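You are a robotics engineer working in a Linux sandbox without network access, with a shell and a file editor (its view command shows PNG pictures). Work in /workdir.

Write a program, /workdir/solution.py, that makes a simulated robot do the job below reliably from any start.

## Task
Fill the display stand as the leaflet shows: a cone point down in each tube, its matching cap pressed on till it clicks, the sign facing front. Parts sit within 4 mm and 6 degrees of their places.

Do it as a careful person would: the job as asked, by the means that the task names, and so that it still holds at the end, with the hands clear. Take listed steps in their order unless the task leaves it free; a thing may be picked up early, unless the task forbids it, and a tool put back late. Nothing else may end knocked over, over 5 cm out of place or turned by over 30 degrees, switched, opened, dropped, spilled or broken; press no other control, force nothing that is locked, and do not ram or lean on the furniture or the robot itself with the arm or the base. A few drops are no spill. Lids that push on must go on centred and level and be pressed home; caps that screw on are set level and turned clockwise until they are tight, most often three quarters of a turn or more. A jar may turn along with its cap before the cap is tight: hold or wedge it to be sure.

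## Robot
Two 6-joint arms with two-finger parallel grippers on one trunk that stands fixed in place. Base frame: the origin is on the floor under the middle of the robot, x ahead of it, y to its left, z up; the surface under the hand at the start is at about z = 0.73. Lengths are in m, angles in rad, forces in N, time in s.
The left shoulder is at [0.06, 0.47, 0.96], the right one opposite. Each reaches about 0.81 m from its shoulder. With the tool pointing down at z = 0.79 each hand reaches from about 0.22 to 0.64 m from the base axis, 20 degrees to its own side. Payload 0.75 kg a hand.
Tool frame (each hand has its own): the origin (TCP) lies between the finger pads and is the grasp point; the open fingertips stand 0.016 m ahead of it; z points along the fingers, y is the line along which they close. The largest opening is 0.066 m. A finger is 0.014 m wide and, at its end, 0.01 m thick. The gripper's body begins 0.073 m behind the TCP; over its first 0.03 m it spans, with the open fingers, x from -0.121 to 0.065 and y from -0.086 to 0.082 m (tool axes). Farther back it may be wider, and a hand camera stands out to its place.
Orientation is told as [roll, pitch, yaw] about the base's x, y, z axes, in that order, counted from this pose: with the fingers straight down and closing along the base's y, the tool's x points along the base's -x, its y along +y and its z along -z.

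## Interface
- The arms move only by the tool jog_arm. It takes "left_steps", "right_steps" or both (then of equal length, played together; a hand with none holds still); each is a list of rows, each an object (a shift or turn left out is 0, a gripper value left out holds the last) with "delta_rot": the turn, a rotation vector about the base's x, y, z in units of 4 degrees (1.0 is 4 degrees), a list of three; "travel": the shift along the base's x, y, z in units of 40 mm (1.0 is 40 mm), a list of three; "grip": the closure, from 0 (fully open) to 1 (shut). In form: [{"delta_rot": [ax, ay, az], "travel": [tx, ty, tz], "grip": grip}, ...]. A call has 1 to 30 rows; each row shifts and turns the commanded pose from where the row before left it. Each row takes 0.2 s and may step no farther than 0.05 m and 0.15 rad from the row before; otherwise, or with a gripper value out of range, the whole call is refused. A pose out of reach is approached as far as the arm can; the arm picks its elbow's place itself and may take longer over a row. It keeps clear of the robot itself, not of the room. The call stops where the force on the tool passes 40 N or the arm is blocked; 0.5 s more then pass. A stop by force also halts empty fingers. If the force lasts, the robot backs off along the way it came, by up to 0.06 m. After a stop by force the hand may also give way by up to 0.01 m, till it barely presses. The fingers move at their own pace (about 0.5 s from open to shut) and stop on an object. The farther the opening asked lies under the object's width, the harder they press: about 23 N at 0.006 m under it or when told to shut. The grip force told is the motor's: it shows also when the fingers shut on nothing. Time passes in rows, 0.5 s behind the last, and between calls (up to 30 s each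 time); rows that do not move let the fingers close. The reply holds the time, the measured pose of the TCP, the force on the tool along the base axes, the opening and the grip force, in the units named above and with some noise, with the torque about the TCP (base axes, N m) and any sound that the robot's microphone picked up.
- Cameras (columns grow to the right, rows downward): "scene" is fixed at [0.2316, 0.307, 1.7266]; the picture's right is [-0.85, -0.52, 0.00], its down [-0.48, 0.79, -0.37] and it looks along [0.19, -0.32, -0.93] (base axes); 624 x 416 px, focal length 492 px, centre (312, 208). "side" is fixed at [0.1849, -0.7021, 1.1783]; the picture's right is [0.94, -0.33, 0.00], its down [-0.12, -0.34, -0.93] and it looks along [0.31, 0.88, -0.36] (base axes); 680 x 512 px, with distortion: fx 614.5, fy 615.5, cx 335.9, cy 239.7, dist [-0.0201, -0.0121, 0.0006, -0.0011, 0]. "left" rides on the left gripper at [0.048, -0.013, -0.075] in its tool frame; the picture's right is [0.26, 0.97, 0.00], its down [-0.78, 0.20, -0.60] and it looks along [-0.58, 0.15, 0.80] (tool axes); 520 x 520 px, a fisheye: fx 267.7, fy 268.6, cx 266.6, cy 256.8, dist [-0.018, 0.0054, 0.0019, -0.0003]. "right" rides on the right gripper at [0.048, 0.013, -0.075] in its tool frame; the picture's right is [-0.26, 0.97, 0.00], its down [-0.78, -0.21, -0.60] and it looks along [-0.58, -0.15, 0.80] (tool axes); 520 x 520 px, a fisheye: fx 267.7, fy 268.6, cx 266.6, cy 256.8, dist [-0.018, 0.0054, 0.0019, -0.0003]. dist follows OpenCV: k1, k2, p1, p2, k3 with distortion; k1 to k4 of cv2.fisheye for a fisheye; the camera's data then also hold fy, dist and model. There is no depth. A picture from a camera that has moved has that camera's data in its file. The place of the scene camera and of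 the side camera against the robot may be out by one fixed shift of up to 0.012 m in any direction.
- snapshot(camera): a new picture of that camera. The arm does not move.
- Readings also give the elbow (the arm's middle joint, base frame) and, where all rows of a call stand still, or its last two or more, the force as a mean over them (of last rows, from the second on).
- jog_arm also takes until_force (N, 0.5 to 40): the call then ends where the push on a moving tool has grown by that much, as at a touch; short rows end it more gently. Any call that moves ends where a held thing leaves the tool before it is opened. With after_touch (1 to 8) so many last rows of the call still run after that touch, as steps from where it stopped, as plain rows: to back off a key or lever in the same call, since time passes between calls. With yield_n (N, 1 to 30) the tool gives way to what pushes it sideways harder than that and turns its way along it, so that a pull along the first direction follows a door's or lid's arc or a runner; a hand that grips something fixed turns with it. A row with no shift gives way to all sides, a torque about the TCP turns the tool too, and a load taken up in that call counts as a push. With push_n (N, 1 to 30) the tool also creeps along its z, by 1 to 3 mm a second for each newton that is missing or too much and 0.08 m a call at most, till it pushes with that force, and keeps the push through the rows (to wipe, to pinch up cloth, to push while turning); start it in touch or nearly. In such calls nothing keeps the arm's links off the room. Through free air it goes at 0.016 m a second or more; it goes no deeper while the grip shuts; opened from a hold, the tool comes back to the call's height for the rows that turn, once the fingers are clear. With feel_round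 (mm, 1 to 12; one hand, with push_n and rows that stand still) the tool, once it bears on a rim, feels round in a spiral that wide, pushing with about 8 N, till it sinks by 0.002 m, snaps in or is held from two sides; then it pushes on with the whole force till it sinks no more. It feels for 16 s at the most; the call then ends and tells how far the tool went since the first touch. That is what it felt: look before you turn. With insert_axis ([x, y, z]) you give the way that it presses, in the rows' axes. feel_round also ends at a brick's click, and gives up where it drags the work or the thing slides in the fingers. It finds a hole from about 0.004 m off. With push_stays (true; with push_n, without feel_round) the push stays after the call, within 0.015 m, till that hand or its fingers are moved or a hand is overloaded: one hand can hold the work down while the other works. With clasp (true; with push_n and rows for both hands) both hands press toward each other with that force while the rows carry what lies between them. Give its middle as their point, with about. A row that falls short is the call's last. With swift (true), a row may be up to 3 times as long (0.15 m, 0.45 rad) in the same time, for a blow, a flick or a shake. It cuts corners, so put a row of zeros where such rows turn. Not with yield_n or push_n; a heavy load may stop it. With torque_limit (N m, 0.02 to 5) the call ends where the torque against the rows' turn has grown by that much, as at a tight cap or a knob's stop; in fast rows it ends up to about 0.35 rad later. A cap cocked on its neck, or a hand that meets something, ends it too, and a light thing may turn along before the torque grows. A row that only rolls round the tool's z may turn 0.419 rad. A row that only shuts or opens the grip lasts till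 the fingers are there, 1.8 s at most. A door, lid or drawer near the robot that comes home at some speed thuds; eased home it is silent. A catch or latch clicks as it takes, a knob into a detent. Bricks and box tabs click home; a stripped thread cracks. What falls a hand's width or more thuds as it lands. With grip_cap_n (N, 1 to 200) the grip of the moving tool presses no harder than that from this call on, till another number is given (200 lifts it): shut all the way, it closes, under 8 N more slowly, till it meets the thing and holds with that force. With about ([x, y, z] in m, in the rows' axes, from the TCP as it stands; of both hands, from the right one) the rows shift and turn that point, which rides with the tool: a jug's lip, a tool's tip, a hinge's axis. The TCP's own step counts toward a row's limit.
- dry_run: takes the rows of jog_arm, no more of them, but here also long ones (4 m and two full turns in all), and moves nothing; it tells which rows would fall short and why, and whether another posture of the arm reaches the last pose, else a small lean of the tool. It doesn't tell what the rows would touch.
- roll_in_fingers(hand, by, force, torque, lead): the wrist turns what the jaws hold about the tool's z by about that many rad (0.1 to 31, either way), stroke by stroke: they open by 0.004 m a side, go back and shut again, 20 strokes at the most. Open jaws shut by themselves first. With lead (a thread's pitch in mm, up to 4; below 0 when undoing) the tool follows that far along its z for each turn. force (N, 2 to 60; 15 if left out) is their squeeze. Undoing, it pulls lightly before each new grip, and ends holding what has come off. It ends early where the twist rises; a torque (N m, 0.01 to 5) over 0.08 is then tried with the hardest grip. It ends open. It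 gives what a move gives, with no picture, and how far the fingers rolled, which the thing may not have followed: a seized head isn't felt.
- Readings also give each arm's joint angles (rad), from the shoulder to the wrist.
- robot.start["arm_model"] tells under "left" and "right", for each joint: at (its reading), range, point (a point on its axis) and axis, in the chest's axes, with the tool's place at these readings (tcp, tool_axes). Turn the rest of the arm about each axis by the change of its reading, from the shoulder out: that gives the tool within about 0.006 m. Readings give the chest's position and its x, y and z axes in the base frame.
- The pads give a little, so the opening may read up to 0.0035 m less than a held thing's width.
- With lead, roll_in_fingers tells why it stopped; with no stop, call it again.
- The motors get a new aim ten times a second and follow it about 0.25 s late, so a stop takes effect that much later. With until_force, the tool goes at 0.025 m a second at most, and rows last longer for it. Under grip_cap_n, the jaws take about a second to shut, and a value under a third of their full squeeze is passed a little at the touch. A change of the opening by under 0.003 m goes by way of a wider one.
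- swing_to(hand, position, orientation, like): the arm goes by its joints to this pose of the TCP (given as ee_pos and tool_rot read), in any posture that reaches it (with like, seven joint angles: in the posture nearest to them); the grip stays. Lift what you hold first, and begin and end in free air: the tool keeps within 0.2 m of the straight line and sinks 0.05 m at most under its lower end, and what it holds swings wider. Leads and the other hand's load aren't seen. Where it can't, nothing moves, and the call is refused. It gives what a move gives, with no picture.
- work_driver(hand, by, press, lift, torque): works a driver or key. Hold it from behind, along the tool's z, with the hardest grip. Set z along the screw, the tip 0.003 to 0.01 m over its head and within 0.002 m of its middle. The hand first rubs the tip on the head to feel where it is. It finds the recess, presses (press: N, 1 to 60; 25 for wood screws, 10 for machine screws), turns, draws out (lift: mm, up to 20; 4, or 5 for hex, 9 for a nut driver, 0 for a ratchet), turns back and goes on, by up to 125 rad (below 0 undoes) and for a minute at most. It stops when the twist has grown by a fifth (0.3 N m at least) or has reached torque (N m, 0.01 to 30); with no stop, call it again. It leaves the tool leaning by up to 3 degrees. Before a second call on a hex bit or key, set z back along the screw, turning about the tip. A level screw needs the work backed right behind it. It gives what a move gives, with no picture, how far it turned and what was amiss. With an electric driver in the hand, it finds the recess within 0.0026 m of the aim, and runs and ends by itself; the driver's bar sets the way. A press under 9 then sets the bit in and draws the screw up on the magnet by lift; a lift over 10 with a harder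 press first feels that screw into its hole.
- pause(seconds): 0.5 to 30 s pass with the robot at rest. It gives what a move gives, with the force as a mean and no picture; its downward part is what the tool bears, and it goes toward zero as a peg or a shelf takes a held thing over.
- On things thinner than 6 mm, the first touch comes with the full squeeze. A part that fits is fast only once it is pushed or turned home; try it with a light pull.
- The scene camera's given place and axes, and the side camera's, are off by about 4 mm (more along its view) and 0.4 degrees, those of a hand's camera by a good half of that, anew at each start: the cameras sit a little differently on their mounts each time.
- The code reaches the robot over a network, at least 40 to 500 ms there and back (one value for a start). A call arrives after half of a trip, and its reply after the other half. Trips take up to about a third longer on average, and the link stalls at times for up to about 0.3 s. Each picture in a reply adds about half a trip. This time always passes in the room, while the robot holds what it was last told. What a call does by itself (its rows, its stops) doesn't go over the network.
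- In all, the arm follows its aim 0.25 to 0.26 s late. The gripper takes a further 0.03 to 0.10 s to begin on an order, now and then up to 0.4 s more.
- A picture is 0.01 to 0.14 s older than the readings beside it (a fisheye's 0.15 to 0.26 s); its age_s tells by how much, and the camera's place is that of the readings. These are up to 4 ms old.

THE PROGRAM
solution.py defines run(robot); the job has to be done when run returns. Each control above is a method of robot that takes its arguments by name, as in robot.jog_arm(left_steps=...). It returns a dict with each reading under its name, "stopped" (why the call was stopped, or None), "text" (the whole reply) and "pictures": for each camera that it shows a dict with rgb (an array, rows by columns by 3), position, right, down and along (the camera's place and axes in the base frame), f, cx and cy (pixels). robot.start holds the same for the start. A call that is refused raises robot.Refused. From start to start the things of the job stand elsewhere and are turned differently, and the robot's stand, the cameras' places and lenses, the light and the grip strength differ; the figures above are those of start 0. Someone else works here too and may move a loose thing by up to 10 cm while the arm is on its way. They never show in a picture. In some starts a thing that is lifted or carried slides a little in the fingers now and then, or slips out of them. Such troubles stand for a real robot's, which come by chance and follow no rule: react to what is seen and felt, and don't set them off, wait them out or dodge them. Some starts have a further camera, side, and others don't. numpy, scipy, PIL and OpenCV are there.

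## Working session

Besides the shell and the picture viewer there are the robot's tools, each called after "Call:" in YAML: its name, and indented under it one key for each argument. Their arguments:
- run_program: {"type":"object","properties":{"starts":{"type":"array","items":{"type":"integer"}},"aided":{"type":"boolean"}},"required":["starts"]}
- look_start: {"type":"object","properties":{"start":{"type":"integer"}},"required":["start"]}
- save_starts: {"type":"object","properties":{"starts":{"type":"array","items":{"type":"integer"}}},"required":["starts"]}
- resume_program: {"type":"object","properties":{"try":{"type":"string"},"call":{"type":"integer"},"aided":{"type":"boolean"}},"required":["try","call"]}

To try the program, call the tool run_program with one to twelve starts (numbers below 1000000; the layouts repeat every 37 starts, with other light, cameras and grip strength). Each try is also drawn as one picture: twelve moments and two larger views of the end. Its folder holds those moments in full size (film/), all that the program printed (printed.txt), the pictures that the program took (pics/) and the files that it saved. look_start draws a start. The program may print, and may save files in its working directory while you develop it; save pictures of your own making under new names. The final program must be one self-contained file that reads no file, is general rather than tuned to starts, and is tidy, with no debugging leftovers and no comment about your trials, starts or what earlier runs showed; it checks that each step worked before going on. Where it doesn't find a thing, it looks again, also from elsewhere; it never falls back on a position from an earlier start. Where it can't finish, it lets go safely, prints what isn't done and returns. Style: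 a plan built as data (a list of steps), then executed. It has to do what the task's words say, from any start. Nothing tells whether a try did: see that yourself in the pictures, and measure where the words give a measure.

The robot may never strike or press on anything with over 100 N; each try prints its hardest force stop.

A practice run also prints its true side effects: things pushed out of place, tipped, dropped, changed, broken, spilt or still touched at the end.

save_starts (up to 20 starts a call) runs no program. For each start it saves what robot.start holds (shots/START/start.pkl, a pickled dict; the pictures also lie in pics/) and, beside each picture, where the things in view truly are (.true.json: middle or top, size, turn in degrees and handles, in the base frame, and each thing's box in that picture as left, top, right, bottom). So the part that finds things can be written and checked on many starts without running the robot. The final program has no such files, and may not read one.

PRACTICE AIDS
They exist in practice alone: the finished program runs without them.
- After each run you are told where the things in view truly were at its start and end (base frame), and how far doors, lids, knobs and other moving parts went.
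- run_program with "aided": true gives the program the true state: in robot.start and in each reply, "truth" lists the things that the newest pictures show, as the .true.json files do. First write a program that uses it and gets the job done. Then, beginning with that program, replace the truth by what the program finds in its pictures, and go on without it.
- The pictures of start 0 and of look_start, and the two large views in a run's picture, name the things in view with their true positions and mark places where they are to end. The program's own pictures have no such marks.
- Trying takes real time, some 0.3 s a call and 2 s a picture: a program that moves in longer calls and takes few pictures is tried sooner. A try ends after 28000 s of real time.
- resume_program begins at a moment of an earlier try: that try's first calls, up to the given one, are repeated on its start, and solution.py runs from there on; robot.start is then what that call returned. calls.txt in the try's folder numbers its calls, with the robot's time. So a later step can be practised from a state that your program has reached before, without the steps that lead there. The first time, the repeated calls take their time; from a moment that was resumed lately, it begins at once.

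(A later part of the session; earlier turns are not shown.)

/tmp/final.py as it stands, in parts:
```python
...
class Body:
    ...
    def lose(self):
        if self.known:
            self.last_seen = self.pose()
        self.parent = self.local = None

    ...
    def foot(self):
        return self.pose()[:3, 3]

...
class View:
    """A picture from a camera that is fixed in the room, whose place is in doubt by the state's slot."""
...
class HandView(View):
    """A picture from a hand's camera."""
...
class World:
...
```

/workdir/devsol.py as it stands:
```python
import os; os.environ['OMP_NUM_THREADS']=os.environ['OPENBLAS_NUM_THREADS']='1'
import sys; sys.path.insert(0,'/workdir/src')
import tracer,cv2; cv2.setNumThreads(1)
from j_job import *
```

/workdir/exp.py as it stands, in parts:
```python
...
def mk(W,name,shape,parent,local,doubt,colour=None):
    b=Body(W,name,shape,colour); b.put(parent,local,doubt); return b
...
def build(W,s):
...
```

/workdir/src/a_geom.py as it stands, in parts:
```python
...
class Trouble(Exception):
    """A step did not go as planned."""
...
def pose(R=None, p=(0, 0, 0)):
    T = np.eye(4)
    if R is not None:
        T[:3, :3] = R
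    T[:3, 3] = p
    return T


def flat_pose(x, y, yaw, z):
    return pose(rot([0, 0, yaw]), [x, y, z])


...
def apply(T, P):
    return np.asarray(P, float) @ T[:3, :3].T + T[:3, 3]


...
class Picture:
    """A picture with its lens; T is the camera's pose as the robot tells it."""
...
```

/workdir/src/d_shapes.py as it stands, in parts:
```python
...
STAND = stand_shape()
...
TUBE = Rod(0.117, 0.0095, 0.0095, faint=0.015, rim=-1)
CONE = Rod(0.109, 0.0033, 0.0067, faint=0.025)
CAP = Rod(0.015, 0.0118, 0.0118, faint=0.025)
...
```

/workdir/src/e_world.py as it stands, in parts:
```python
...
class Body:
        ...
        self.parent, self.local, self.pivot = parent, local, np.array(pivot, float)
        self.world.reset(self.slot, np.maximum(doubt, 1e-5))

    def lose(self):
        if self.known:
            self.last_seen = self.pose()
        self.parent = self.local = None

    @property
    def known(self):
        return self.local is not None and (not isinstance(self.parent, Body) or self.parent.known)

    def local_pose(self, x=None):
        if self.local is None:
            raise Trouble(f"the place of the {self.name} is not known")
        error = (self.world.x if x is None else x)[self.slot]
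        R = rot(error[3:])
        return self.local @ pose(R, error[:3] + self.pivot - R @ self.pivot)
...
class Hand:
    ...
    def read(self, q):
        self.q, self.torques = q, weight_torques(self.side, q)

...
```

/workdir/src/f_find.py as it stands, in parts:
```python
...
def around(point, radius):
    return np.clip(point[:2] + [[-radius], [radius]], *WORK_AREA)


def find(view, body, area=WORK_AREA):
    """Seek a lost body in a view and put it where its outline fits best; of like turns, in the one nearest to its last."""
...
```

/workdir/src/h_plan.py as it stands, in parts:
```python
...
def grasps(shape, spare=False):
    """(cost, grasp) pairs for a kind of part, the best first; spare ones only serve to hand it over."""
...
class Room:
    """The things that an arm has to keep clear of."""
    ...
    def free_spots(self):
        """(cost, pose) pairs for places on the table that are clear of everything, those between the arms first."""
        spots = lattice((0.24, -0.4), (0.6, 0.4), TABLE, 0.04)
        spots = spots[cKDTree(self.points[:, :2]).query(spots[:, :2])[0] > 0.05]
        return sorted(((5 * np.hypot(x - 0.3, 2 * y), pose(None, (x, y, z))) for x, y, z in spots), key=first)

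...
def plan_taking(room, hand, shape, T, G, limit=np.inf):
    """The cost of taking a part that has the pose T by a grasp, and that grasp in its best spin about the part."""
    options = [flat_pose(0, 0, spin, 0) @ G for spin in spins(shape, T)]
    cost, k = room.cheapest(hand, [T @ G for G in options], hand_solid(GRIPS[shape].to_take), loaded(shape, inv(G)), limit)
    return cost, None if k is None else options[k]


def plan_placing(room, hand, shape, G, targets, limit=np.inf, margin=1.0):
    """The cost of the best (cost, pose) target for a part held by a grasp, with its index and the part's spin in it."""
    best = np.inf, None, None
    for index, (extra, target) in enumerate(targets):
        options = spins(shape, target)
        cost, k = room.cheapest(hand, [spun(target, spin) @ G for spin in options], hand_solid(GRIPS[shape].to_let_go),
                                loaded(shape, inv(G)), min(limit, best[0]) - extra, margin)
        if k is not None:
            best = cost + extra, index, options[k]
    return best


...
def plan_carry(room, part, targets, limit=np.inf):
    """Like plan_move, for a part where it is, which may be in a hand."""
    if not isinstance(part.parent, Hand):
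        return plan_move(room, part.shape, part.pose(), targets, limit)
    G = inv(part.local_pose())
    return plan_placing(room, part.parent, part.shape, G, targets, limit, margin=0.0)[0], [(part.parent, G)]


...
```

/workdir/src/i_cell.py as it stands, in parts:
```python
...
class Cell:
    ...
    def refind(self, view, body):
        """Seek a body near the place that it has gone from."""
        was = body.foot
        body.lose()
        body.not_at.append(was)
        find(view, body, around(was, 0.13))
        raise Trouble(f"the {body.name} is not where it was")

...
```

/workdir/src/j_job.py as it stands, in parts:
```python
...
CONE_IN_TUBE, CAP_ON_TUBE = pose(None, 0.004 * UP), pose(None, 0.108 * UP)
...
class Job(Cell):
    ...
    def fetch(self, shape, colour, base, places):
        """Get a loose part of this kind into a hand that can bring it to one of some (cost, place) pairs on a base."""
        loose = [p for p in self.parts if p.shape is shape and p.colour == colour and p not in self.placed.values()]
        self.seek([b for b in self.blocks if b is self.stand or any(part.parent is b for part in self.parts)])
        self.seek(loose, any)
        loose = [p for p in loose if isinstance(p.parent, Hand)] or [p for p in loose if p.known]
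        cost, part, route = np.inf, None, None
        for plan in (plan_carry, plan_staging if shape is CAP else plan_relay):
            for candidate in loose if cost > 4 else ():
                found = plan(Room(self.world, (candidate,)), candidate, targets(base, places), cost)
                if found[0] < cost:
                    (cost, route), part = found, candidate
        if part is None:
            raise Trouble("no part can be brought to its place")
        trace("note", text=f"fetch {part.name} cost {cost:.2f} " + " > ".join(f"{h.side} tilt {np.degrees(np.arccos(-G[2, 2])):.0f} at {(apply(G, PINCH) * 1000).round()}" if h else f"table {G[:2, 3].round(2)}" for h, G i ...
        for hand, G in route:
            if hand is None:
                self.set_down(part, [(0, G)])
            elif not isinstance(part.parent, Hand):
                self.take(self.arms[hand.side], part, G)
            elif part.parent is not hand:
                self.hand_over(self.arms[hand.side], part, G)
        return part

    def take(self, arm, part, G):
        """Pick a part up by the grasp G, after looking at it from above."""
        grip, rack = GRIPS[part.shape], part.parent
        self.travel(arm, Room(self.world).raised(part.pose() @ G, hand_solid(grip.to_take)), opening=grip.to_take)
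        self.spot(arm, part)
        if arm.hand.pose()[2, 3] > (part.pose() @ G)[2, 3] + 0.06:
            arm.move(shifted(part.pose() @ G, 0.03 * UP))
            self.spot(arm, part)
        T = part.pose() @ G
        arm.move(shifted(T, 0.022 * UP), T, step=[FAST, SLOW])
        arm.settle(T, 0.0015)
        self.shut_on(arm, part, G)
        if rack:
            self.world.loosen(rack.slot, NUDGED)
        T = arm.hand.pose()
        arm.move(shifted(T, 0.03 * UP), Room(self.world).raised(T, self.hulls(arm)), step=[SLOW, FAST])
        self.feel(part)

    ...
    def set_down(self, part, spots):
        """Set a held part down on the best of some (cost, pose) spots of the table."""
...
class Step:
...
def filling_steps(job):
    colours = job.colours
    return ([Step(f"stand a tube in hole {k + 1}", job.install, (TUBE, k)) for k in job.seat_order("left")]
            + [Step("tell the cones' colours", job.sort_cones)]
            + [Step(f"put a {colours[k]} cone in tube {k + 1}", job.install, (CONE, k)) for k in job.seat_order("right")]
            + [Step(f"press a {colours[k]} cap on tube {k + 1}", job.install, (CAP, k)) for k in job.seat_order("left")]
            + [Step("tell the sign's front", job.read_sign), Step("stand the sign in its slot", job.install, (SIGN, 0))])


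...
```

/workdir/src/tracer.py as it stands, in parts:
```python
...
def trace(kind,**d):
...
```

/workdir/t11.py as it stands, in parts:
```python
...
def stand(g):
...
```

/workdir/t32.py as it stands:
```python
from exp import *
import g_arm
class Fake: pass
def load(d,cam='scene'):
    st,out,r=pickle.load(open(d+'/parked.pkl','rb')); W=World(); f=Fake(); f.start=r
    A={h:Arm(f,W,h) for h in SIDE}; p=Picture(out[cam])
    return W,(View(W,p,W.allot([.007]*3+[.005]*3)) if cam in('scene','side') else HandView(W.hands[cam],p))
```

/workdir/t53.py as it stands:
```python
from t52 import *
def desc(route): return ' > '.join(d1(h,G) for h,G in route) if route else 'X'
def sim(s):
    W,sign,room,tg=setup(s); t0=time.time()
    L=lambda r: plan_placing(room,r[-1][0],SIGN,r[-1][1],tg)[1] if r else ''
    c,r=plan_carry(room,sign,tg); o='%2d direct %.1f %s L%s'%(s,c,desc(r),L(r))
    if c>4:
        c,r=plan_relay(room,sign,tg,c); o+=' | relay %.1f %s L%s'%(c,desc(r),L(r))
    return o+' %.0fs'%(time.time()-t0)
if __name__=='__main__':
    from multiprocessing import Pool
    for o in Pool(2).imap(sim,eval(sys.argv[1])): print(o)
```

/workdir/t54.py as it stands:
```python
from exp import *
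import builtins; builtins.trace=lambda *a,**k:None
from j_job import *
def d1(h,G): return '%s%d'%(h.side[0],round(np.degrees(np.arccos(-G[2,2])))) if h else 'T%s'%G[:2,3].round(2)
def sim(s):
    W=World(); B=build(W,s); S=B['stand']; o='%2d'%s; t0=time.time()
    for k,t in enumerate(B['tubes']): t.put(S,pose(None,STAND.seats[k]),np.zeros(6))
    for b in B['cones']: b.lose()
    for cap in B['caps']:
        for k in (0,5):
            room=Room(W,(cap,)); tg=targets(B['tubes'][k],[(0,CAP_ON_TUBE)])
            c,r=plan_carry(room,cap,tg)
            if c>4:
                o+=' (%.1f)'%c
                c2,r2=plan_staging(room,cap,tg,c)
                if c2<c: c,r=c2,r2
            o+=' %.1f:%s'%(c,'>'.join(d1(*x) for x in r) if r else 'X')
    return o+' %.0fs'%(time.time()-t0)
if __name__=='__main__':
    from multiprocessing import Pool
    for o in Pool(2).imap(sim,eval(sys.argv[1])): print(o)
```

View /workdir/v/m.png

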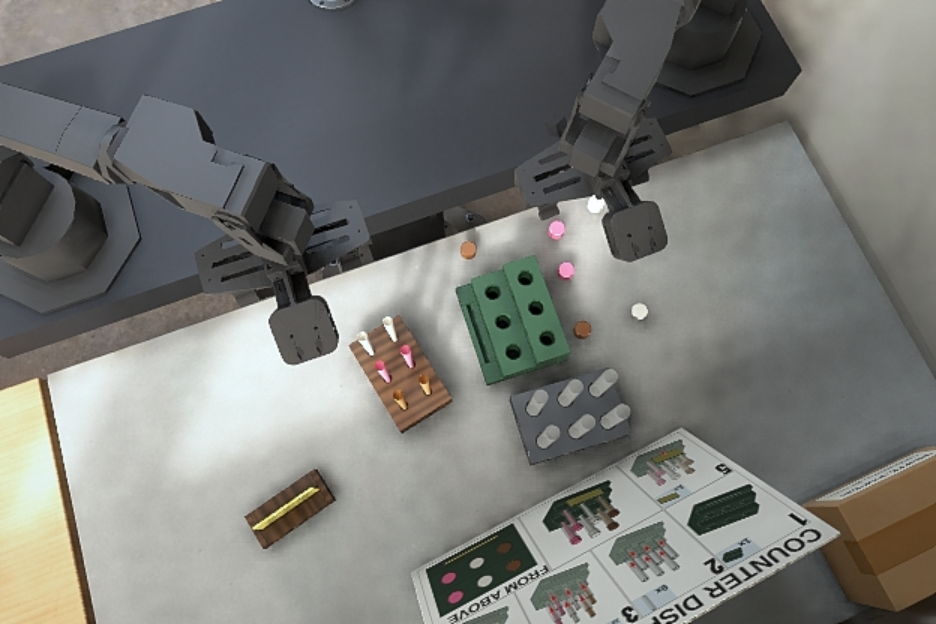

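```bash
cd /workdir && cat t33.py | head -40; ls shots/10 shots/10/pics; cat truth.py
```

```text
from t32 import *
import builtins
F=[]; builtins.trace=lambda k,**d:F.append(d)
def survey(W,V,show=True):
    B={}; o=''
    for n,sh,c in [('stand',STAND,None),('cone rack',CONE_RACK,None),('tube rack',TUBE_RACK,None),('leaflet',LEAFLET,None),('holder',SIGN_HOLDER,None)]+[(c+str(k),CAP,c) for c in COLOURS for k in (0,1,2)]:
        F.clear(); b=B[n]=Body(W,n,sh,c); ok=find(V,b); r=sorted(F,key=lambda f:-f['score']*f['share'])
        o+=' %s%s'%(n[0] if sh is not CAP or n[-1]=='0' else '','%.2f*%.2f'%(r[0]['score'],r[0]['share']) if r else '-')+('' if ok else '!')
        if ok and sh in (CONE_RACK,TUBE_RACK): B[n[:4]+'s']=[mk(W,n[:4],CONE if sh is CONE_RACK else TUBE,b,pose(None,p),[.0004,.0004,0,.006,.006,0]) for p in sh.seats]
    if B['leaflet'].known: o+=' '+''.join((colour_at(V,apply(B['leaflet'].pose(),d+.003*np.r_[np.eye(3),-np.eye(3)]*[1,.5,.8])) or '?')[0] for d in LEAFLET.dots)
    return B,o
if __name__=='__main__':
  ims=[]
  for d in sorted(glob.glob('runs/012*')):
    W,V=load(d,sys.argv[1]); B,o=survey(W,V); print(d[-2:],o.replace('0.','.'))
    C=V.camera(); pts=np.concatenate([V.picture.project(C,apply(b.pose(),b.shape.outline(apply(inv(b.pose()),C[:3,3]))[::2,0])) for b in W.bodies if b.name not in('tube','cone')] or [np.zeros((0,2))])
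    ims.append(draw(V.picture,pts=pts,scale=1,box=(0,0,700,600),gam=1))
  mont(ims,'v/m.png',3,.8)
shots/10:
pics
start.pkl

shots/10/pics:
000_left.json
000_left.png
000_left.true.json
000_right.json
000_right.png
000_right.true.json
000_scene.json
000_scene.png
000_scene.true.json
000_side.json
000_side.png
000_side.true.json
import json,glob,numpy as np
def truth(s):
    T=[]
    for f in sorted(glob.glob(f'/workdir/shots/{s}/pics/*.true.json')):
        for t in json.load(open(f))['things']:
            if not any(u['name']==t['name'] and np.allclose(u['centre'],t['centre'],atol=1e-3) for u in T): T.append(t)
    return T
```

```bash
cd /workdir && cat > t56.py <<'EOF'
from t54 import *
import pickle
class Fake:
    def __init__(s,n): s.start=pickle.load(open(f'shots/{n}/start.pkl','rb'))
def caps(s):
    r=Fake(s); J=Job(r); W=J.world
    views=[View(W,Picture(r.start['pictures'][n]),sl) for n,sl in J.cameras.items()]+[HandView(W.hands[n],Picture(r.start['pictures'][n])) for n in SIDE]
    for V in views:
        for b in J.blocks[:3]+[J.leaflet,J.holder]+[p for p in J.parts if p.shape is CAP]:
            if not b.known: find(V,b)
    return [(p.colour,p.foot[:2].round(4).tolist()) for p in J.parts if p.shape is CAP and p.known], (J.leaflet.pose() if J.leaflet.known else None)
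if __name__=='__main__':
    from multiprocessing import Pool
    R=Pool(2).map(caps,range(37)); pickle.dump(R,open('caps.pkl','wb'))
    print([len(r[0]) for r in R],[r[1] is not None for r in R].count(True))
EOF
time python t56.py
```

```text
[6, 6, 6, 6, 6, 6, 6, 6, 6, 6, 5, 6, 6, 6, 6, 6, 6, 6, 6, 6, 6, 6, 6, 6, 6, 6, 6, 6, 6, 6, 6, 6, 6, 6, 6, 6, 6] 36
real	4m9.915s
user	7m49.641s
sys	0m5.997s
```

```bash
cd /workdir && cat > t57.py <<'EOF'
from t54 import *
import pickle
R=pickle.load(open('caps.pkl','rb'))
def world(s):
    W=World(); B=build(W,s)
    for b in B['caps']: b.lose()
    B['caps']=[mk(W,'cap',CAP,None,flat_pose(*p,0,TABLE),np.zeros(6),c) for c,p in R[s][0]]
    if R[s][1] is not None: mk(W,'leaflet',LEAFLET,None,R[s][1],np.zeros(6))
    return W,B
def take(W,cap):
    room=Room(W,(cap,)); best=(np.inf,None,None)
    for (c,G),h in itertools.product(grasps(CAP),room.hands):
        if c>=best[0]: break
        m,G=plan_taking(room,h,CAP,cap.pose(),G,best[0]-c)
        if G is not None: best=(c+m,h,G)
    return best
def sim(s):
    W,B=world(s); S=B['stand']; o='%2d'%s
    early=[take(W,c)[0] for c in B['caps']]
    for k,t in enumerate(B['tubes']): t.put(S,pose(None,STAND.seats[k]),np.zeros(6)); mk(W,'cap',CAP,t,CAP_ON_TUBE,np.zeros(6))
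    for b in B['cones']: b.lose()
    for cap,e in zip(B['caps'],early):
        c,h,G=take(W,cap)
        if c>1.5: o+='  %s %.1f%s(early %.1f)'%(cap.foot[:2].round(2),c,d1(h,G) if h else '',e)
    return o
if __name__=='__main__':
    from multiprocessing import Pool
    for o in Pool(2).imap(sim,eval(sys.argv[1])):
        if len(o)>3: print(o)
EOF
time python t57.py "range(37)"
```

```text
 1  [0.25 0.29] 1.5l20(early 1.5)
 4  [0.45 0.1 ] 1.7l25(early 0.4)
 5  [0.44 0.18] 1.5l25(early 0.3)
 6  [0.55 0.16] 1.6l5(early 0.6)
 7  [0.2  0.11] 1.7l25(early 1.7)  [0.19 0.24] 3.3l25(early 3.3)  [0.19 0.17] 3.6l25(early 3.6)
10  [0.4  0.17] 2.4l15(early 0.8)  [0.31 0.18] 1.7l25(early 0.3)  [0.23 0.05] 3.1l15(early 1.2)  [0.24 0.17] 1.8l10(early 1.4)
18  [0.2  0.15] 5.3l40(early 2.2)  [0.87 0.19] inf(early inf)
33  [0.38 0.16] 2.3l15(early 0.4)
34  [0.2  0.22] 1.9l25(early 1.9)  [0.68 0.06] inf(early inf)  [0.6  0.06] inf(early inf)
35  [0.49 0.14] 2.0l10(early 0.4)
real	0m49.558s
user	1m36.851s
sys	0m0.209s
```

```bash
cd /workdir && python - <<'EOF'
def sub(path, old, new):
    s=open(path).read()
    assert s.count(old)==1, (path, s.count(old), old[:60])
    open(path,'w').write(s.replace(old,new))
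J='src/j_job.py'
sub(J,'''        if part is None:
            raise Trouble("no part can be brought to its place")
''','''        if part is None:
            for candidate in loose:
                if candidate.parent is None:
                    candidate.miss()
            raise Trouble(f"no {loose[0].name} can be brought to its place")
''')
sub(J,'''    def take(self, arm, part, G):
''','''    def free_caps(self):
        """Move aside the caps that would be hard to get at once the tubes stand in the stand."""
        tubes = apply(self.stand.pose(), np.concatenate([seat + 1.05 * TUBE.skin for seat in STAND.seats]))
        rods = [part for part in self.parts if part.shape in (TUBE, CONE)]
        for cap in [part for part in self.parts if part.shape is CAP and part.known]:
            later = Room(self.world, [cap] + rods, more=tubes)
            cost_later = taking_cost(later, CAP, cap.pose()) if cap.parent is None else np.inf
            if cost_later > 2.5:
                spots = [(taking_cost(later, CAP, spot), spot) for _, spot in Room(self.world).free_spots()[:12]]
                cost, route = plan_carry(Room(self.world, (cap,)), cap, spots)
                trace("note", text=f"free cap at {cap.foot.round(3)}: later {cost_later:.1f} now {cost:.1f}")  # DEV
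                if cost < cost_later and cap.parent is None:
                    (hand, G), = route
                    self.take(self.arms[hand.side], cap, G)
                if cap.parent is not None:
                    self.set_down(cap, spots)

    def take(self, arm, part, G):
''')
sub(J,'''    return ([Step(f"stand a tube in hole''','''    return ([Step("clear the caps from round the stand", job.free_caps)]
            + [Step(f"stand a tube in hole''')
sub('src/h_plan.py','''def plan_placing(''','''def taking_cost(room, shape, T):
    best = np.inf
    for (cost, G), hand in itertools.product(grasps(shape), room.hands):
        best = min(best, cost + plan_taking(room, hand, shape, T, G, best - cost)[0]) if cost < best else best
    return best


def plan_placing(''')
sub('src/e_world.py','''    @property
    def known(self):''','''    def miss(self):
        """Give up a place that has proved wrong."""
        self.not_at.append(self.foot)
        self.lose()

    @property
    def known(self):''')
sub('src/i_cell.py','''        was = body.foot
        body.lose()
        body.not_at.append(was)
        find(view, body, around(was, 0.13))
''','''        area = around(body.foot, 0.13)
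        body.miss()
        find(view, body, area)
''')
EOF
timeout 300 python t53.py "[0,14]"; cp devsol.py solution.py
```

```text
 0 direct inf X L | relay 5.8 r t30 x38 s-1 > l t-25 x-38 s-1 L3 6s
14 direct inf X L | relay 6.7 r t0 x-38 s-1 > l t55 x38 s-1 > r t40 x-38 s1 L2 7s
```

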